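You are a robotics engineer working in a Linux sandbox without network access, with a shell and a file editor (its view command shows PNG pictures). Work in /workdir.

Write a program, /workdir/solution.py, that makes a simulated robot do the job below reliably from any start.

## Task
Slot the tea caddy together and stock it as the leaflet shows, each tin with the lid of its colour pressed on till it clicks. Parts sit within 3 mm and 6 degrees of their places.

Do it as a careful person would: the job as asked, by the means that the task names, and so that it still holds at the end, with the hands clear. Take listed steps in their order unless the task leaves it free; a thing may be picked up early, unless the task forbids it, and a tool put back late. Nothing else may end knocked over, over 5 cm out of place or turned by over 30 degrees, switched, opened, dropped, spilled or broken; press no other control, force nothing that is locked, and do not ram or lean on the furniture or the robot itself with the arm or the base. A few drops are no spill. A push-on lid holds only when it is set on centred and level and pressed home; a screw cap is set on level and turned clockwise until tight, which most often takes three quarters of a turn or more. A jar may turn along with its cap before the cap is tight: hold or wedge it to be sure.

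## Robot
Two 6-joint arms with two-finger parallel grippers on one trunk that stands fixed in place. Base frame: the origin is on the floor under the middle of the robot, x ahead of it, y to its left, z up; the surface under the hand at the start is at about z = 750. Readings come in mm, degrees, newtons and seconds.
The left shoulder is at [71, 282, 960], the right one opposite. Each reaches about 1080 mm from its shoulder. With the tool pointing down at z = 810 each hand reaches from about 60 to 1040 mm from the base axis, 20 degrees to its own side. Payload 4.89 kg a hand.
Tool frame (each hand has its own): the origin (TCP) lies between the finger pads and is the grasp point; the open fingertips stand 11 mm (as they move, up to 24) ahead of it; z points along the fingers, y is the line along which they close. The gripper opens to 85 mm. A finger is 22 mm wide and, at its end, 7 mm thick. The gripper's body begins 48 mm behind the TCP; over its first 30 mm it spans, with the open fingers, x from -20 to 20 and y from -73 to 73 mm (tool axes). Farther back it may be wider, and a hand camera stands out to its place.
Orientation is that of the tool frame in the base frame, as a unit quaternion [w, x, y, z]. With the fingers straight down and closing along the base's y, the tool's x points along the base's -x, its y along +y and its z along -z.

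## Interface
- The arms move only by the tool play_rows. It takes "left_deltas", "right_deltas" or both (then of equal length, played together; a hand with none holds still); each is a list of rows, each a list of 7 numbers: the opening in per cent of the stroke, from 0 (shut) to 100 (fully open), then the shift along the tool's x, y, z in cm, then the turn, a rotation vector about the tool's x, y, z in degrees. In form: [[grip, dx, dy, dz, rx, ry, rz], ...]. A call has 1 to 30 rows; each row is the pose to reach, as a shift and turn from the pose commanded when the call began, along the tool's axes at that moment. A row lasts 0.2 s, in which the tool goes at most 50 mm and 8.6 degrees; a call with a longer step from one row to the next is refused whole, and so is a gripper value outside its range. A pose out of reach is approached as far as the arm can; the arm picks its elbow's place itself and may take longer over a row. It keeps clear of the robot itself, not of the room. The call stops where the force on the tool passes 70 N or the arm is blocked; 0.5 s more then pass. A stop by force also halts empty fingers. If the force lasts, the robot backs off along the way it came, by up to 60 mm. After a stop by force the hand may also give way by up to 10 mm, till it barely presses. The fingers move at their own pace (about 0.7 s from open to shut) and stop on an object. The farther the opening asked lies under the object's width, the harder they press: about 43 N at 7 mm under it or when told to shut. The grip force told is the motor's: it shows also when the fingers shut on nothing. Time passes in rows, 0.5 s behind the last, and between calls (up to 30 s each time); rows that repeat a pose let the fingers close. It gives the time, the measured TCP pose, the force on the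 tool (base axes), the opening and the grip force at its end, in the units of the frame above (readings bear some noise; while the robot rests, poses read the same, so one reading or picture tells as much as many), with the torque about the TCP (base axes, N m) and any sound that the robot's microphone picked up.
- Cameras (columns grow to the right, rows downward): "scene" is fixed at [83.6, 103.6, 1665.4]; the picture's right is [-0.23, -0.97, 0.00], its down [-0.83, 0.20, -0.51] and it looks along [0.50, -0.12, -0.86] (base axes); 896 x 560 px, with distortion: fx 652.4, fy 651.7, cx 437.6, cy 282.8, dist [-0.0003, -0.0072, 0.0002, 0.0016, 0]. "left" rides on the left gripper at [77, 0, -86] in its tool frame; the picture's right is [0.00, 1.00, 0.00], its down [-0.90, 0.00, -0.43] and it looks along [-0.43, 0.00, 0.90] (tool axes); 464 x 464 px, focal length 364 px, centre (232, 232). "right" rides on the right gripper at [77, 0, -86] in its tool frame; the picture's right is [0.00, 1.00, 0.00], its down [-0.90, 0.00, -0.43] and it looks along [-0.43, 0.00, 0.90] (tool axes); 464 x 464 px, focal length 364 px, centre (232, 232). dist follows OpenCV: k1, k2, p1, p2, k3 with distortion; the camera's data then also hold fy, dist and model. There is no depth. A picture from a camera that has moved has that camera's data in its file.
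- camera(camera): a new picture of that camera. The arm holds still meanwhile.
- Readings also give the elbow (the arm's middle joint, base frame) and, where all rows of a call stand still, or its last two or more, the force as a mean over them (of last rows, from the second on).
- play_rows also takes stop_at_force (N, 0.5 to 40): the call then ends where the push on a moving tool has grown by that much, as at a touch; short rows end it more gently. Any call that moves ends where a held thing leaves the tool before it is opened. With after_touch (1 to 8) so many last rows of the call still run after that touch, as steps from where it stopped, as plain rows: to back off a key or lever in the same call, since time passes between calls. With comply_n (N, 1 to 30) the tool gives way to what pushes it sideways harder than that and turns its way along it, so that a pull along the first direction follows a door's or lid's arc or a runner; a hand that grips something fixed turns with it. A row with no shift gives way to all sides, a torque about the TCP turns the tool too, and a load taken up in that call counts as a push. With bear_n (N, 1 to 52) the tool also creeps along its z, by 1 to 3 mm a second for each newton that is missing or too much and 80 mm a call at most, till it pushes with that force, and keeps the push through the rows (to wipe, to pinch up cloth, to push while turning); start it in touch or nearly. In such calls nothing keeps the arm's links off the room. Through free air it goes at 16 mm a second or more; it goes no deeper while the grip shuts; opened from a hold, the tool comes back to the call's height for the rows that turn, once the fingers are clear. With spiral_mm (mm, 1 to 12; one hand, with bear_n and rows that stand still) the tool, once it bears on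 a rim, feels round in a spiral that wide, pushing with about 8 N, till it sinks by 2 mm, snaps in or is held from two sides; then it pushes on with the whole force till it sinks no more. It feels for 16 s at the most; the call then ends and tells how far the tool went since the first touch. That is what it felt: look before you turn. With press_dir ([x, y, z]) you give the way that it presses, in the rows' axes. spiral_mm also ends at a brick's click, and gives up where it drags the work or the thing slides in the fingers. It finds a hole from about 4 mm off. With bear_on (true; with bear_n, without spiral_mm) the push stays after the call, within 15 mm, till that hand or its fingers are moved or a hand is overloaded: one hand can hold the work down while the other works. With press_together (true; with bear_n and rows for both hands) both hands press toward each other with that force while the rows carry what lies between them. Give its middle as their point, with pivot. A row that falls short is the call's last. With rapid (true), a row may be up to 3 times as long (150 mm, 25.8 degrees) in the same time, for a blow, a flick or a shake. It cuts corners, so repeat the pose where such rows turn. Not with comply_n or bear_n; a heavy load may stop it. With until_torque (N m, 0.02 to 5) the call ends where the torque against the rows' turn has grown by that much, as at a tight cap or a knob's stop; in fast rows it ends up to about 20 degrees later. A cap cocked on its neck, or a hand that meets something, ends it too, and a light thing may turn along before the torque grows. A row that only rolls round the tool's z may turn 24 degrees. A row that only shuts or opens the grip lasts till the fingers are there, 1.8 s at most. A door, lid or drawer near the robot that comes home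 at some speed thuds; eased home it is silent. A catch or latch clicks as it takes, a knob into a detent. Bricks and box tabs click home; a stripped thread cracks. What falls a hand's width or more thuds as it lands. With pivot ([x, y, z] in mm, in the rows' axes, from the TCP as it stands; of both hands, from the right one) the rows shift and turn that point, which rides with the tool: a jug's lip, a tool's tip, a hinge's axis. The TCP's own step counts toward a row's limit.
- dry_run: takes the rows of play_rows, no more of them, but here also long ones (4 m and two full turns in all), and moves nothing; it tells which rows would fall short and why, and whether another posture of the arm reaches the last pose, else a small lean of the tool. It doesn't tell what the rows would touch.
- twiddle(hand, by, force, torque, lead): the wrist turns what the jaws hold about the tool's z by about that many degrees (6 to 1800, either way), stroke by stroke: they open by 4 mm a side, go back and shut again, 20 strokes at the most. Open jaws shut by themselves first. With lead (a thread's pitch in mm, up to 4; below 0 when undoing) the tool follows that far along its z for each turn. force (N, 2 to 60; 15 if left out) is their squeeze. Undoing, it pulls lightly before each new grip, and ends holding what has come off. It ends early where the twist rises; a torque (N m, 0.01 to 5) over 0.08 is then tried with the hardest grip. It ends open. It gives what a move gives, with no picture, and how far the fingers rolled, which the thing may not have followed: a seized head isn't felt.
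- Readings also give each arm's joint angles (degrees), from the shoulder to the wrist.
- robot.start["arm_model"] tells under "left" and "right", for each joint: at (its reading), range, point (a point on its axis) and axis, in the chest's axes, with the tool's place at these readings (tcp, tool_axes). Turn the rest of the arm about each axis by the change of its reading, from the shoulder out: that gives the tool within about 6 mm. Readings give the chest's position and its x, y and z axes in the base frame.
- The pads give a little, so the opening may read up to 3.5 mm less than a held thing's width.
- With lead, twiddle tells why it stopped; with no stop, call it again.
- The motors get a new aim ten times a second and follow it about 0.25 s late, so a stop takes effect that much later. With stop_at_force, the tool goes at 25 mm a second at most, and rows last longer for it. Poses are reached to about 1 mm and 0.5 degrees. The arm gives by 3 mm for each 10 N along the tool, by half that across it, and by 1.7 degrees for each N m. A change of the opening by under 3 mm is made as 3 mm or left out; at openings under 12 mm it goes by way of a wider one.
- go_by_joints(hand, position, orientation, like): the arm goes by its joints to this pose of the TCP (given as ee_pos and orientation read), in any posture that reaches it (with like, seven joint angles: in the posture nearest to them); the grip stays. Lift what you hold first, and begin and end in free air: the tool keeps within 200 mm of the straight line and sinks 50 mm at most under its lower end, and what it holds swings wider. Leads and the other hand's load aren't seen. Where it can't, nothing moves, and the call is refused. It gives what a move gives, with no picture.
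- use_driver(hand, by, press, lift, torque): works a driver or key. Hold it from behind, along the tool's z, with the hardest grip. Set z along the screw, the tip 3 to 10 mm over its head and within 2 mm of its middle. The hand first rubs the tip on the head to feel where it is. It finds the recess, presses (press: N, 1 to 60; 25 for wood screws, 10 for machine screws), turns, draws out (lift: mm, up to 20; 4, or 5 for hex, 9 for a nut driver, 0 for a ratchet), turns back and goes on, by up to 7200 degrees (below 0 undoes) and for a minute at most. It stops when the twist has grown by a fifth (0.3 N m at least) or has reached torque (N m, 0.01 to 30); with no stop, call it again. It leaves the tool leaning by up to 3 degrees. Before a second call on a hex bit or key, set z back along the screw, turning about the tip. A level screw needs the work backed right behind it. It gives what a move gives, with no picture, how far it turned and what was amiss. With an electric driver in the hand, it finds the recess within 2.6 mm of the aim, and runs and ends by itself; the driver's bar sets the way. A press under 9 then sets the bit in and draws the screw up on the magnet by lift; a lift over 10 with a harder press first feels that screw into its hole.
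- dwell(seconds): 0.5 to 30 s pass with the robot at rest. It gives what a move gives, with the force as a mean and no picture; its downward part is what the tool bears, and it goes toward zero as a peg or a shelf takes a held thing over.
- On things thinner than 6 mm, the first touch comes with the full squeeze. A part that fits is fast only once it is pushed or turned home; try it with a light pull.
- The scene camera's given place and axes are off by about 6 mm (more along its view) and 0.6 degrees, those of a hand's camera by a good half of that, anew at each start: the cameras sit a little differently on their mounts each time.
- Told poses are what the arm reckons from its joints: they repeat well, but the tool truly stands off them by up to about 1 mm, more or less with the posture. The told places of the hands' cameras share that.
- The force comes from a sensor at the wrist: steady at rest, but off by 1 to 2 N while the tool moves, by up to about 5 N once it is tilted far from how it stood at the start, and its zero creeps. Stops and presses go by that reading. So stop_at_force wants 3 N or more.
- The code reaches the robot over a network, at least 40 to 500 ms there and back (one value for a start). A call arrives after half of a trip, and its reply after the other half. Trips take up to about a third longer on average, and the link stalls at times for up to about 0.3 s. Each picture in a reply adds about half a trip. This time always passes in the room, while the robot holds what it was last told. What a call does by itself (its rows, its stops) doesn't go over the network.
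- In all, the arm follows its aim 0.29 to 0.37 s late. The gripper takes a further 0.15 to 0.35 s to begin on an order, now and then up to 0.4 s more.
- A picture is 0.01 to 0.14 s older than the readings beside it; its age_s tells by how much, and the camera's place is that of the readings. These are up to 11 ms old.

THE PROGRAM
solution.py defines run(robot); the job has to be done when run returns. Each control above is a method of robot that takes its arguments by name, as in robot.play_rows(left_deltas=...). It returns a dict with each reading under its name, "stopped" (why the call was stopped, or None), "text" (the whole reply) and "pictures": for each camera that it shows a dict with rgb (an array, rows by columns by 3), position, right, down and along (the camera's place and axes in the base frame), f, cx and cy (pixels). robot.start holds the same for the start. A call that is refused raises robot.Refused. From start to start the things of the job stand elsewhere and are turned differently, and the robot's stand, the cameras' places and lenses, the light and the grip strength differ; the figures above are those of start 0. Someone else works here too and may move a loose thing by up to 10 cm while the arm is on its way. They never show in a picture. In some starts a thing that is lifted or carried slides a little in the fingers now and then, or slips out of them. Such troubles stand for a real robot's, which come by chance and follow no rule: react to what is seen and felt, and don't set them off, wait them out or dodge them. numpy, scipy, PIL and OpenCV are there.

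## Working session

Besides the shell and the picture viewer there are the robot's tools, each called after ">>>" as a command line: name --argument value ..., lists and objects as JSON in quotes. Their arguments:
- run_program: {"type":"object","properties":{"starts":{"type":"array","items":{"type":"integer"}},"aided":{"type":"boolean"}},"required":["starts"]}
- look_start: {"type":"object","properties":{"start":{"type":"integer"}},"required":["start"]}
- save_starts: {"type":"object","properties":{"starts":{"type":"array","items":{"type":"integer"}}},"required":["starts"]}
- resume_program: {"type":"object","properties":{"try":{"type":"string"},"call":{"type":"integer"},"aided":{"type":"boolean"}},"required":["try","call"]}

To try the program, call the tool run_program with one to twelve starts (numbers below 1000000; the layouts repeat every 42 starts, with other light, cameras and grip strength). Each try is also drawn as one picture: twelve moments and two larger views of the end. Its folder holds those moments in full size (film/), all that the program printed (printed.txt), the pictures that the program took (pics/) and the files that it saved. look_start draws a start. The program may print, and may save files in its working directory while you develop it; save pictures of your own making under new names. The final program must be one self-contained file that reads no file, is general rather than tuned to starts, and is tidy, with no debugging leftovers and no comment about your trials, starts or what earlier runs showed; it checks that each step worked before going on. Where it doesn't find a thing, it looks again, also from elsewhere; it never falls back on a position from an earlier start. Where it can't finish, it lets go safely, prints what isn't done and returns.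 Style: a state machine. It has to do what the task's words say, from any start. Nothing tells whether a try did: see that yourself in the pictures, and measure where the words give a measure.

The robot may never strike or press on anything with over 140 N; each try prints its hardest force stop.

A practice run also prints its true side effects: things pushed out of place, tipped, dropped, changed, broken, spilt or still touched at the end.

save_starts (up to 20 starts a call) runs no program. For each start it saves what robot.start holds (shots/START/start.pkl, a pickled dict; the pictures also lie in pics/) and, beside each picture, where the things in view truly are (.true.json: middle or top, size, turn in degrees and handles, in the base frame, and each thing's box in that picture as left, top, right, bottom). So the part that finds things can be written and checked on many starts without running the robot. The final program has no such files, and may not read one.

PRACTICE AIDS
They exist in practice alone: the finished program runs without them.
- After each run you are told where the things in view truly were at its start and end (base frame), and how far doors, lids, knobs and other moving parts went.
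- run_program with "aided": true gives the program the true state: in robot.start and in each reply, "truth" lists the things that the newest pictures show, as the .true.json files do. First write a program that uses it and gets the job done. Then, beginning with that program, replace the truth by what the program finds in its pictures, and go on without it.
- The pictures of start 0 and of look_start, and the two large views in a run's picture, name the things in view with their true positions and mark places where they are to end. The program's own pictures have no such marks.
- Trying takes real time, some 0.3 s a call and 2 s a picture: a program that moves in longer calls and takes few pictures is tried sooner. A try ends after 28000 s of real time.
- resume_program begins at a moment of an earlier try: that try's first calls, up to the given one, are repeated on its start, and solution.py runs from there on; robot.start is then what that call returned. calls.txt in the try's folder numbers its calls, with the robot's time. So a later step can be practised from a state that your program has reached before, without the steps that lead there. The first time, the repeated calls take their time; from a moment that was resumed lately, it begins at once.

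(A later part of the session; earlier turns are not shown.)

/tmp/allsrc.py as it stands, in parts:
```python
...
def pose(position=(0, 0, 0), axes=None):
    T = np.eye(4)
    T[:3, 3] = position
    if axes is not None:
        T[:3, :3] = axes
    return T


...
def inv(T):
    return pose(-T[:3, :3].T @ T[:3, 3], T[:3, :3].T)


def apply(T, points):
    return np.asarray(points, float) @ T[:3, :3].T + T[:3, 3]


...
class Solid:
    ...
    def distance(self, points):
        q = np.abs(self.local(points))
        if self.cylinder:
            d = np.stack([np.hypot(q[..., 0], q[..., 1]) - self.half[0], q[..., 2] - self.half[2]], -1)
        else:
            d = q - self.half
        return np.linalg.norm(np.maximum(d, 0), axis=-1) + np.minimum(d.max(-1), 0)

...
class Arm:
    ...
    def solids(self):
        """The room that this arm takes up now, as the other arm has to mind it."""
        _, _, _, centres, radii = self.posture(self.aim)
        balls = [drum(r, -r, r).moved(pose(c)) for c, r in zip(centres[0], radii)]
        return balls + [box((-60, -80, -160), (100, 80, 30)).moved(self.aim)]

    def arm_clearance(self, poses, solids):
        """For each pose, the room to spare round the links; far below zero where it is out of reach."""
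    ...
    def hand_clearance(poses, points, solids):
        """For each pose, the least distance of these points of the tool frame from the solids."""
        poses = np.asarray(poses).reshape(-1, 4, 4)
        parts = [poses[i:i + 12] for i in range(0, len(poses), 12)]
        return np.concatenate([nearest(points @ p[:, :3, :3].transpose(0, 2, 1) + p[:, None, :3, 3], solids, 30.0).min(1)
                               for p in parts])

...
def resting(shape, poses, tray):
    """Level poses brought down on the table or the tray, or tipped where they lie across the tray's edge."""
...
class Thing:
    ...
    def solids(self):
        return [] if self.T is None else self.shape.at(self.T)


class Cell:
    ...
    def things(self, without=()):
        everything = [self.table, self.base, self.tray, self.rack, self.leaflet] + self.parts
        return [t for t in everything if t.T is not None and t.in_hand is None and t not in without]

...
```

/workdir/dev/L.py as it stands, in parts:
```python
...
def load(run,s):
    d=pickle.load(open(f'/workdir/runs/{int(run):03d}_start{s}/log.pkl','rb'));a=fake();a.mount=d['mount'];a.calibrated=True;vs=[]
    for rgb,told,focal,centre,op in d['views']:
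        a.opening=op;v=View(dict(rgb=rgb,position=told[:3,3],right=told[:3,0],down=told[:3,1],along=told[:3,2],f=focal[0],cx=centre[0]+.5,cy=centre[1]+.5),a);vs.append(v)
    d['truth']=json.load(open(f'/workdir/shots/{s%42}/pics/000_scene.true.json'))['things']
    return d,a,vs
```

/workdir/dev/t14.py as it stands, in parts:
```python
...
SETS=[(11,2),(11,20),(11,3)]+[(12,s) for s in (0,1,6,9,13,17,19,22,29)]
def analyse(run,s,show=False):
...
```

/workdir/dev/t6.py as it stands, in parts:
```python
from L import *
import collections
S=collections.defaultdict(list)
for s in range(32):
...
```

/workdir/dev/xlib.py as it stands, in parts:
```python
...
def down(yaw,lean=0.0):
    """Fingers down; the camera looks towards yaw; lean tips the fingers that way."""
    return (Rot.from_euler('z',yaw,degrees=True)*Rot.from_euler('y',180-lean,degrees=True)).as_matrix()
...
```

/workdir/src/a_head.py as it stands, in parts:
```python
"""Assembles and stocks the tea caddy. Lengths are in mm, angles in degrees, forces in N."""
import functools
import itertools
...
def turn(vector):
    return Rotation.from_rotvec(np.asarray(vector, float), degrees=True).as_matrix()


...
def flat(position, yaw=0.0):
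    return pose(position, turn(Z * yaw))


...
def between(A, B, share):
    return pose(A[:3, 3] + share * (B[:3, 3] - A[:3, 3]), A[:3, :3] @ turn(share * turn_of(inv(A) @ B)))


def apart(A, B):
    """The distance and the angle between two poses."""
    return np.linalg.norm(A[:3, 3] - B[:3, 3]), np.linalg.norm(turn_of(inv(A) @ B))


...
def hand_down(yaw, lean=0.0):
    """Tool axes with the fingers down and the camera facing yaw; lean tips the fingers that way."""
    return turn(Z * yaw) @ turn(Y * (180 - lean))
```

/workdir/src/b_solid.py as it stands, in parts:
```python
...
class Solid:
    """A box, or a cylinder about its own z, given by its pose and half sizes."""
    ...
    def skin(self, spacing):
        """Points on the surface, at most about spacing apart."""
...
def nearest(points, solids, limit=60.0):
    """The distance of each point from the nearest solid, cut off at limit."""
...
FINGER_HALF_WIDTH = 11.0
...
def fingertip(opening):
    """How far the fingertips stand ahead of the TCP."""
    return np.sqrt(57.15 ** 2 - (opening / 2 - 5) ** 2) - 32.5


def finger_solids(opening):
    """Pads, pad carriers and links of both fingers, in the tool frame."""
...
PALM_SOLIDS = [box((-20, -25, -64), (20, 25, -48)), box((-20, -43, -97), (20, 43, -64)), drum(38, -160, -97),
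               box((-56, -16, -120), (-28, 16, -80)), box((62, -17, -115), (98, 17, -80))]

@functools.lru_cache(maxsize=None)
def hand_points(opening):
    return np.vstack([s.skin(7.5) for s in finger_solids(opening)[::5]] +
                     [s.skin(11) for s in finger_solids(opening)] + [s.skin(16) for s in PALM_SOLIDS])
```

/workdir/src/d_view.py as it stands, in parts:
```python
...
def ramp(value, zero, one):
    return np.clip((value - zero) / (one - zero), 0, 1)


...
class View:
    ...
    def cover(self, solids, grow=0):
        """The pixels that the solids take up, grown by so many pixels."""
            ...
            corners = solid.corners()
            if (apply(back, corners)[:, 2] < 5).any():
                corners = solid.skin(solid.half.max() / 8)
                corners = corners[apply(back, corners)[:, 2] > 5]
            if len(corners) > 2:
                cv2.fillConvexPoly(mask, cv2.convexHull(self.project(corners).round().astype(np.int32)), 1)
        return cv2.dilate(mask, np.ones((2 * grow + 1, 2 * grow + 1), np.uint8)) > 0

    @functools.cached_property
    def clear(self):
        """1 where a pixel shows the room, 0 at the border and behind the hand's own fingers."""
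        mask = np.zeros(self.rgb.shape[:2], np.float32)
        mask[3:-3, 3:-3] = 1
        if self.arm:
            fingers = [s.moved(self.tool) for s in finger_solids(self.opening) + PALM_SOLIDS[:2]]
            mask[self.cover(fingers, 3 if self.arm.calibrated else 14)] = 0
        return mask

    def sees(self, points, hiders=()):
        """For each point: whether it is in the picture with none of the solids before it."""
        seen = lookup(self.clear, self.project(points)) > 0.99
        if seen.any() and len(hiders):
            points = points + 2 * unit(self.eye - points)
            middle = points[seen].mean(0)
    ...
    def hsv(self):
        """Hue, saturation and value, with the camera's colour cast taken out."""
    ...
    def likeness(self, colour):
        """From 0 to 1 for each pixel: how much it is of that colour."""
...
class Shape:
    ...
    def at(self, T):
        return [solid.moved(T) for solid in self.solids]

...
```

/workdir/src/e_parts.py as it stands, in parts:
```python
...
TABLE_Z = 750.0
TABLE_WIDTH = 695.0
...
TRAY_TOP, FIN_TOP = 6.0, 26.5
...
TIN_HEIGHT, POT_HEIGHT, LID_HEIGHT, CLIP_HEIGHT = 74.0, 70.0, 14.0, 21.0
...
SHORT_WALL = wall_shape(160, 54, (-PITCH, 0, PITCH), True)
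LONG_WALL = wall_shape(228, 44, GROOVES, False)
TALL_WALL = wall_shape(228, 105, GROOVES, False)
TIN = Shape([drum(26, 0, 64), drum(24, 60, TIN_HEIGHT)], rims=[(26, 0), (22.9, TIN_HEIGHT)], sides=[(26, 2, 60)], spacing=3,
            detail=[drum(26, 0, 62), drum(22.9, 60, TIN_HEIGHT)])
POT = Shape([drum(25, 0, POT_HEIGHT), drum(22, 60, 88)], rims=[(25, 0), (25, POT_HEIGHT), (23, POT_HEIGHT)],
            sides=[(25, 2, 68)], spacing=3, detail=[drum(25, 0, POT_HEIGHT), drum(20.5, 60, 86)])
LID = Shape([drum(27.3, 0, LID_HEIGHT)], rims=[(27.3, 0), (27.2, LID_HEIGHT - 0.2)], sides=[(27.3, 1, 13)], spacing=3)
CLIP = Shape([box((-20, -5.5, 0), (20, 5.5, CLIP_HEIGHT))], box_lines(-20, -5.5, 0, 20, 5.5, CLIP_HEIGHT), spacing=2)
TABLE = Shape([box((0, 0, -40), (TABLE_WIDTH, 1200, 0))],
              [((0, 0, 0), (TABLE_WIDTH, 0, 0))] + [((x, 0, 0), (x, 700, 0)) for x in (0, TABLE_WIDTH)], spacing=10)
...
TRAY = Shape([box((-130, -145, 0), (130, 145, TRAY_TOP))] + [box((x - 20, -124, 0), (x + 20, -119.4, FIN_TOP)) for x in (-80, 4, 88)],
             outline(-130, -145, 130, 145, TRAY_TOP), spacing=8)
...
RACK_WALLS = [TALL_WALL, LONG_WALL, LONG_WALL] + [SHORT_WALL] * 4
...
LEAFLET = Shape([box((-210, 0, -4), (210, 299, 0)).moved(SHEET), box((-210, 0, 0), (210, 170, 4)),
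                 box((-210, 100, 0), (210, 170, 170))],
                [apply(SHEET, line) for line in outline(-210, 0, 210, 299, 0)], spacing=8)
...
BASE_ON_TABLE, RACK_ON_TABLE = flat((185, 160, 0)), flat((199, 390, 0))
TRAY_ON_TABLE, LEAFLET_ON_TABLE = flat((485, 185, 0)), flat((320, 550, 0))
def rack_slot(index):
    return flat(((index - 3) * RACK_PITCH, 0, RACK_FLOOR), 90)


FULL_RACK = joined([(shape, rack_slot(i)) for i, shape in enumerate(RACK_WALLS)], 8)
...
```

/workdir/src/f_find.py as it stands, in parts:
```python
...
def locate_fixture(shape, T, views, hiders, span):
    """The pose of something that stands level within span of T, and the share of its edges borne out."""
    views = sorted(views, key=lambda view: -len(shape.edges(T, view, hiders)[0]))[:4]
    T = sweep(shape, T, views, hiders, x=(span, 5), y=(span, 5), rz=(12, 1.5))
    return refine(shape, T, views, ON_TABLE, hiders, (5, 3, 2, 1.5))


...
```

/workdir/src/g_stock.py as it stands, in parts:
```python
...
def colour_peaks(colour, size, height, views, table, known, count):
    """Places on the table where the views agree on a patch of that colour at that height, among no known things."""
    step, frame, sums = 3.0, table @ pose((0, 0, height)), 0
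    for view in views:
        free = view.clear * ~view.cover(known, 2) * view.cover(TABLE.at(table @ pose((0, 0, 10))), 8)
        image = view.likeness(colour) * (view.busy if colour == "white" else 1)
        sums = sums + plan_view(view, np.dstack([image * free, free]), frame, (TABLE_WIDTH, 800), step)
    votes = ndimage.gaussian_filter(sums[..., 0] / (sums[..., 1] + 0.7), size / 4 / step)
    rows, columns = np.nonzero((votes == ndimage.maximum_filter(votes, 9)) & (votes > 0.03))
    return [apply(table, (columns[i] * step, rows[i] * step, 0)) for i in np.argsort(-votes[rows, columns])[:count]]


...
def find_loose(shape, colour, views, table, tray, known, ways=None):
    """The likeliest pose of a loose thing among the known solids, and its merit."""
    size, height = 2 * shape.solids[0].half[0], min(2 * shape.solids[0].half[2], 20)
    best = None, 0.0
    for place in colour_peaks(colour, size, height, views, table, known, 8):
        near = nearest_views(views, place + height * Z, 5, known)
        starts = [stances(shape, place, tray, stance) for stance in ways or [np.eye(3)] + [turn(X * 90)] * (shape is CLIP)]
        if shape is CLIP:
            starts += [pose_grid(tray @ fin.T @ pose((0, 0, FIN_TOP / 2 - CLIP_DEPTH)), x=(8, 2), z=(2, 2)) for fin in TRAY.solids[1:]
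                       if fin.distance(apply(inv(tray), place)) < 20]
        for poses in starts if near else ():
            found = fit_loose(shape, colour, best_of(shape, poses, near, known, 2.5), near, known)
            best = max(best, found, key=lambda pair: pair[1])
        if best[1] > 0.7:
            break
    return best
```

View /workdir/dev/o.png

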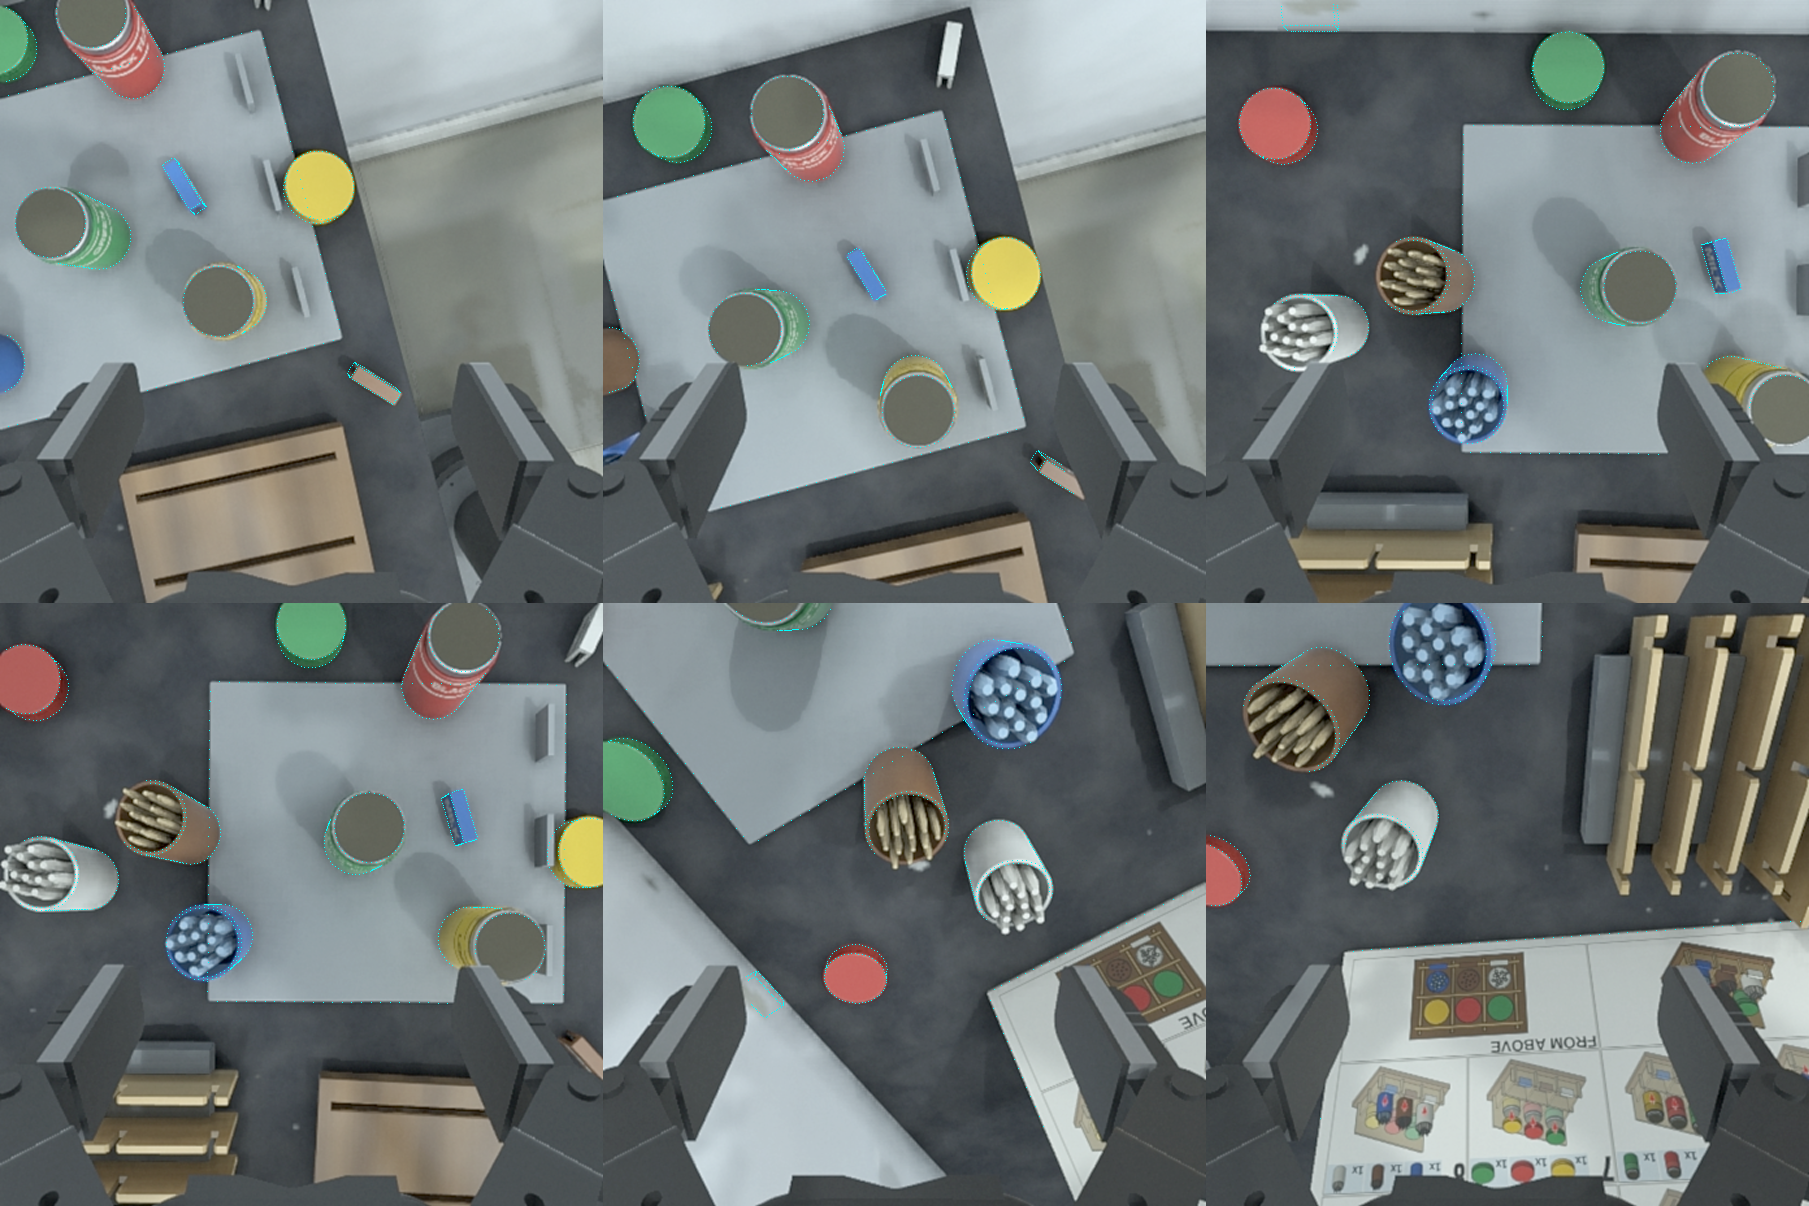

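```bash
cd /workdir; python - <<'E'
s=open('src/d_view.py').read()
i=s.index('    @functools.cached_property\n    def busy');j=s.index('    @functools.cached_property\n    def smooth')
s=s[:i]+'''    @functools.cached_property
    def standout(self):
        """From 0 to 1 for each pixel: whether it is part of a small patch that is brighter than its surroundings."""
        value = cv2.GaussianBlur(self.hsv[..., 2], (0, 0), 1.0)
        floor = cv2.morphologyEx(value, cv2.MORPH_OPEN, cv2.getStructuringElement(cv2.MORPH_ELLIPSE, (65, 65)))
        return ramp(value / floor, 1.15, 1.45)

'''+s[j:]
open('src/d_view.py','w').write(s)
s=open('src/g_stock.py').read()
s=s.replace('''free = view.clear * ~view.cover(known, 2) * view.cover(TABLE.at(table @ pose((0, 0, 10))), 8)
        image = view.likeness(colour) * (view.busy if colour == "white" else 1)
''','''free = view.clear * ~view.cover(known, 2)
        image = view.likeness(colour) * (view.standout * view.cover(TABLE.at(table)) if colour == "white" else 1)
''')
s=s.replace('''    best = None, 0.0
''','''    height = POT_HEIGHT + 5 if shape is POT and colour == "white" else height
    best = None, 0.0
''')
s=s.replace('''            best = max(best, found, key=lambda pair: pair[1])
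''','''            if found[1] > best[1] and TABLE.solids[0].distance(apply(inv(table), found[0][:3, 3]) * (1, 1, 0)) < 2:
                best = found
''')
open('src/g_stock.py','w').write(s)
E
cd dev; python t14.py 2 20 3 0 1 6 > /tmp/a & python t14.py 9 13 17 19 22 29 > /tmp/b; wait; cat /tmp/a /tmp/b | grep -v ==
```

```text
grlid 0.95|5  whpot 0.66|3.6|6/0  brlip 0.81|1.3|5/0 9.2
yelid 0.81|8  whlip 0.40|90.8|8/0 10.1
brlip 0.53|0.6|1/0 7.8
whlip 0.86|1.5|84/90 7.6
yelid 0.85|6 8.0
 9.4
grlid 0.89|10  whlip 0.71|1.5|80/90 8.5
whlip 0.87|1.5|85/90 8.2
yelid 0.97|8 7.7
brlip 0.74|3.2|6/0  whlip 0.92|3.4|88/90 8.4
grtin 0.58|0.6|0/0  brpot 0.61|0.3|0/0  brlip 0.85|1.2|5/0 7.6
 9.6
```

```bash
cd /workdir; python - <<'E'
s=open('src/b_solid.py').read()
i=s.index('@functools.lru_cache')
s=s[:i]+'''@functools.lru_cache(maxsize=None)
def hand_points(opening):
    """Points on the hand; the coarser they lie, the more the part is padded."""
    fingers = finger_solids(opening)
    fine = [solid.skin(5.5) for solid in fingers[0:2] + fingers[5:7]]
    coarse = [Solid(solid.T, solid.half + padding, solid.cylinder).skin(spacing)
              for solids, padding, spacing in ((fingers[2:5] + fingers[7:], 1.5, 10), (PALM_SOLIDS, 4, 15)) for solid in solids]
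    return np.vstack(fine + coarse)
'''
open('src/b_solid.py','w').write(s)
s=open('src/a_head.py').read()
s=s.replace("import functools","import collections\nimport functools")
open('src/a_head.py','w').write(s)
E
cat > src/i_plan.py <<'E'

# ---------------------------------------------------------------- planning a move

Grasp = collections.namedtuple("Grasp", "tool width cost")
Kind = collections.namedtuple("Kind", "turns grasps entry push")
Plan = collections.namedtuple("Plan", "arm grasp turn target cost")
APPROACH, JAW_PLAY, RELEASE_PLAY = 75.0, 11.0, 6.5


def pinch(tip, axes, width, cost):
    """The grasp that brings the middle of the fingertips to tip when they have closed to width."""
    return Grasp(pose(np.asarray(tip) - fingertip(width) * axes[:, 2], axes), width, cost)


def from_above(width, floors, leans, places=(0,), yaw=0.0):
    """Grasps whose fingertips reach down to one of the floors, the first of which is the best."""
    return [pinch((x, 0, floor + FINGER_HALF_WIDTH * abs(np.sin(np.radians(lean)))), hand_down(yaw, lean), width,
                  abs(lean) / 6 + abs(floor - floors[0]) / 2 + abs(x) / 6)
            for floor, lean, x in itertools.product(floors, leans, places)]


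def lying_clip_grasps():
    """Slanted grasps by a clip's ends that suit it both lying and standing, and upright ones that only move it."""
    grasps = []
    for slant, back, side in itertools.product((25, 35, 45, 55, 65), (0, 3), (90, -90)):
        sine, cosine = np.sin(np.radians(slant)), np.cos(np.radians(slant))
        tip = (0, 4.0 - back - FINGER_HALF_WIDTH * cosine, 1.5 + FINGER_HALF_WIDTH * sine)
        grasps.append(pinch(tip, turn(X * slant) @ hand_down(side), 40, back + abs(slant - 45) / 10))
    for depth, yaw in itertools.product((4.0, 1.0, -1.8), (0, 90, 180, 270)):
        grasps.append(pinch((0, depth, CLIP_HEIGHT / 2), turn(X * 90) @ hand_down(yaw), 40 if yaw % 180 else CLIP_HEIGHT,
                            4 - depth + (0 if yaw % 180 else 2)))
    return grasps


LEANS = (0, 15, -15, 30, -30)
ROUND, TWO_WAYS = np.arange(0, 360, 15), (0, 180)
KINDS = {SHORT_WALL: Kind(TWO_WAYS, from_above(5, (30,), LEANS), 10, 18),
         LONG_WALL: Kind(TWO_WAYS, from_above(5, (20,), LEANS), 44, 22),
         TALL_WALL: Kind(TWO_WAYS, from_above(5, (78,), LEANS), 44, 22),
         TIN: Kind(ROUND, from_above(52, (48.5, 53), LEANS + (42, -42)), 44, 0),
         POT: Kind(ROUND, from_above(50, (49, 56), LEANS + (42, -42)), 48, 0),
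         LID: Kind(ROUND, from_above(54.6, (2, 5, 7.5), LEANS), 13, 32),
         CLIP: Kind(TWO_WAYS, from_above(11, (5, 9), LEANS, (0, 9, -9)), 18, 25)}
END_GRASPS = from_above(40, (4, 9), LEANS, yaw=90)
LYING_GRASPS = lying_clip_grasps()


def upright(T):
    return T[2, 2] > 0.8


class Planner:
    """Chooses the arm and the grasp with which a thing can be both picked up and put down."""

    def __init__(self, cell, thing, ignoring=()):
        self.cell, self.thing, self.kind = cell, thing, KINDS[thing.shape]
        self.room = cell.room((thing, *ignoring))
        self.turns = np.array([flat((0, 0, 0), angle) for angle in self.kind.turns])
        self.picks = {}

    def costs(self, arm, poses, ways, opening):
        """For each tool pose, what it costs to work there, coming in and leaving by the ways; infinite if barred."""
        stops = [poses + way[:, :, None] * (0, 0, 0, 1) for way in (np.c_[way, np.zeros(len(poses))] for way in ways)]
        spare = np.min([arm.arm_clearance(stop, self.room) for stop in [poses] + stops], 0)
        costs = np.full(len(poses), np.inf)
        for i in np.flatnonzero((spare > 0) & (poses[:, 2, 2] < -0.3)):
            points = hand_points(round(opening))
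            path = [poses[i]] + [between(poses[i], stop[i], share) for stop in stops for share in (0.1, 0.25, 0.5, 1)]
            if arm.hand_clearance(poses[i], points, self.room)[0] > 0.7:
                gaps = arm.hand_clearance(path, points, self.room)
                if gaps.min() > 0.7:
                    costs[i] = 12 / min(gaps[1:].min(), 8) + 4 / min(gaps[0], 8) + max(0, 20 - spare[i]) / 6
        return costs

    def pick(self, arm, grasp):
        """The cost of the best way to take the thing with this grasp, and the turn of the thing that it goes with."""
        if (arm, id(grasp)) not in self.picks:
            poses = self.thing.T @ self.turns @ grasp.tool
            ways = [-APPROACH * poses[:, :3, 2], np.tile(APPROACH * Z, (len(poses), 1))]
            costs = self.costs(arm, poses, ways, grasp.width + JAW_PLAY) + [apart(arm.aim, T)[1] / 150 for T in poses]
            self.picks[arm, id(grasp)] = costs.min(), self.turns[costs.argmin()]
        return self.picks[arm, id(grasp)]

    def place(self, arm, in_hand, width, targets, start):
        """The cost of the best way to put the thing, held like this, on one of the targets, and its pose there."""
        places = (np.array(targets)[:, None] @ self.turns).reshape(-1, 4, 4)
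        poses = places @ inv(in_hand)
        ways = [np.tile((self.kind.entry + 45) * Z, (len(poses), 1))]
        costs = self.costs(arm, poses, ways, width + RELEASE_PLAY) + [apart(start, T)[1] / 150 for T in poses]
        return costs.min(), places[costs.argmin()]

    def plan(self, grasps, targets):
        """The cheapest plan that takes the thing to one of the targets, or None."""
        best = Plan(None, None, None, None, np.inf)
        options = [(grasp.cost + (0 if arm.calibrated else 6) + (2 if arm.parked else 0), arm, grasp)
                   for arm in self.cell.arms for grasp in grasps]
        for cost, arm, grasp in sorted(options, key=lambda option: option[0]):
            if cost + 4 > best.cost:
                break
            picking, turned = self.pick(arm, grasp)
            if cost + picking + 2 < best.cost:
                placing, target = self.place(arm, inv(grasp.tool), grasp.width, targets, self.thing.T @ turned @ grasp.tool)
                if cost + picking + placing < best.cost:
                    best = Plan(arm, grasp, turned, target, cost + picking + placing)
        return best if best.arm else None

    def free_spots(self, count=5):
        """Places on the table or the tray with the most room round them, well within reach."""
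        cell = self.cell
        u, v = np.meshgrid(np.arange(60, TABLE_WIDTH - 60, 15), np.arange(45, 520, 15))
        places = apply(cell.table.T, np.stack([u, v, 0 * u], -1).reshape(-1, 3))
        beyond = np.abs(apply(inv(cell.tray.T), places))[:, :2] - TRAY.solids[0].half[:2]
        places[:, 2] += TRAY_TOP * (beyond.max(1) < 0)
        solids = [s for s in self.room if s.distance(places - 3 * Z).min() > 0 or s.T[2, 3] > TABLE_Z + TRAY_TOP]
        room = nearest(places + 10 * Z, solids, 110.0)
        merits = np.where((np.abs(beyond.max(1)) > 34) & (room > 42), room, -np.inf)
        merits -= np.maximum(np.linalg.norm(places - cell.left.shoulder, axis=1) - 800, 0) / 2
        spots = []
        while len(spots) < count and merits.max() > -np.inf:
            spots.append(places[merits.argmax()])
            merits[np.linalg.norm(places - spots[-1], axis=1) < 70] = -np.inf
        return spots

    def resting_places(self, stance):
        """Poses, turned by stance, in which the thing can be set down for a while."""
        cell, shape = self.cell, self.thing.shape
        if shape in RACK_WALLS:
            slots = [cell.rack.T @ rack_slot(i) for i in range(len(RACK_WALLS))]
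            gaps = [nearest(apply(slot, [[0, 0, 35.0]]), self.room, 200.0)[0] for slot in slots]
            walls = [part.T[:3, 3] for part in cell.things([self.thing]) if part.shape in RACK_WALLS]
            gaps = [min([np.linalg.norm(slot[:3, 3] - wall) for wall in walls] + [90]) for slot in slots]
            return [slot for slot, gap in zip(slots, gaps) if gap > max(max(gaps) - 5, 25)]
        yaws = (0,) if shape.solids[0].cylinder else range(0, 180 if upright(pose(axes=stance)) else 360, 30)
        level = [flat(spot, yaw) @ pose(axes=stance) @ pose(-shape.solids[0].T[:3, 3]) for spot in self.free_spots() for yaw in yaws]
        return list(resting(shape, level, cell.tray.T)) if level else []
E
cat > dev/t16.py <<'E'
from t14 import *
import os
def world(run,s):
    f=f'/tmp/world{s}.pkl'
    if not os.path.exists(f):
        d,vs,found,known,F,Y_=analyse(run,s)
        R=locate_fixture(FULL_RACK,F@RACK_ON_TABLE,vs,[],60)[0];Lf=locate_fixture(LEAFLET,F@LEAFLET_ON_TABLE,vs,known[:9],70)[0]
        pickle.dump((d['base'],F,Y_,R,Lf,[T for _,T in found]),open(f,'wb'))
    return pickle.load(open(f,'rb'))
if __name__=='__main__':
    for run,s in SETS[int(sys.argv[1])::2]: world(run,s)
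E
cd dev; python t16.py 0 >/dev/null & python t16.py 1 >/dev/null; wait; ls /tmp/world*
```

```text
/tmp/world0.pkl
/tmp/world1.pkl
/tmp/world13.pkl
/tmp/world17.pkl
/tmp/world19.pkl
/tmp/world2.pkl
/tmp/world20.pkl
/tmp/world22.pkl
/tmp/world29.pkl
/tmp/world3.pkl
/tmp/world6.pkl
/tmp/world9.pkl
```

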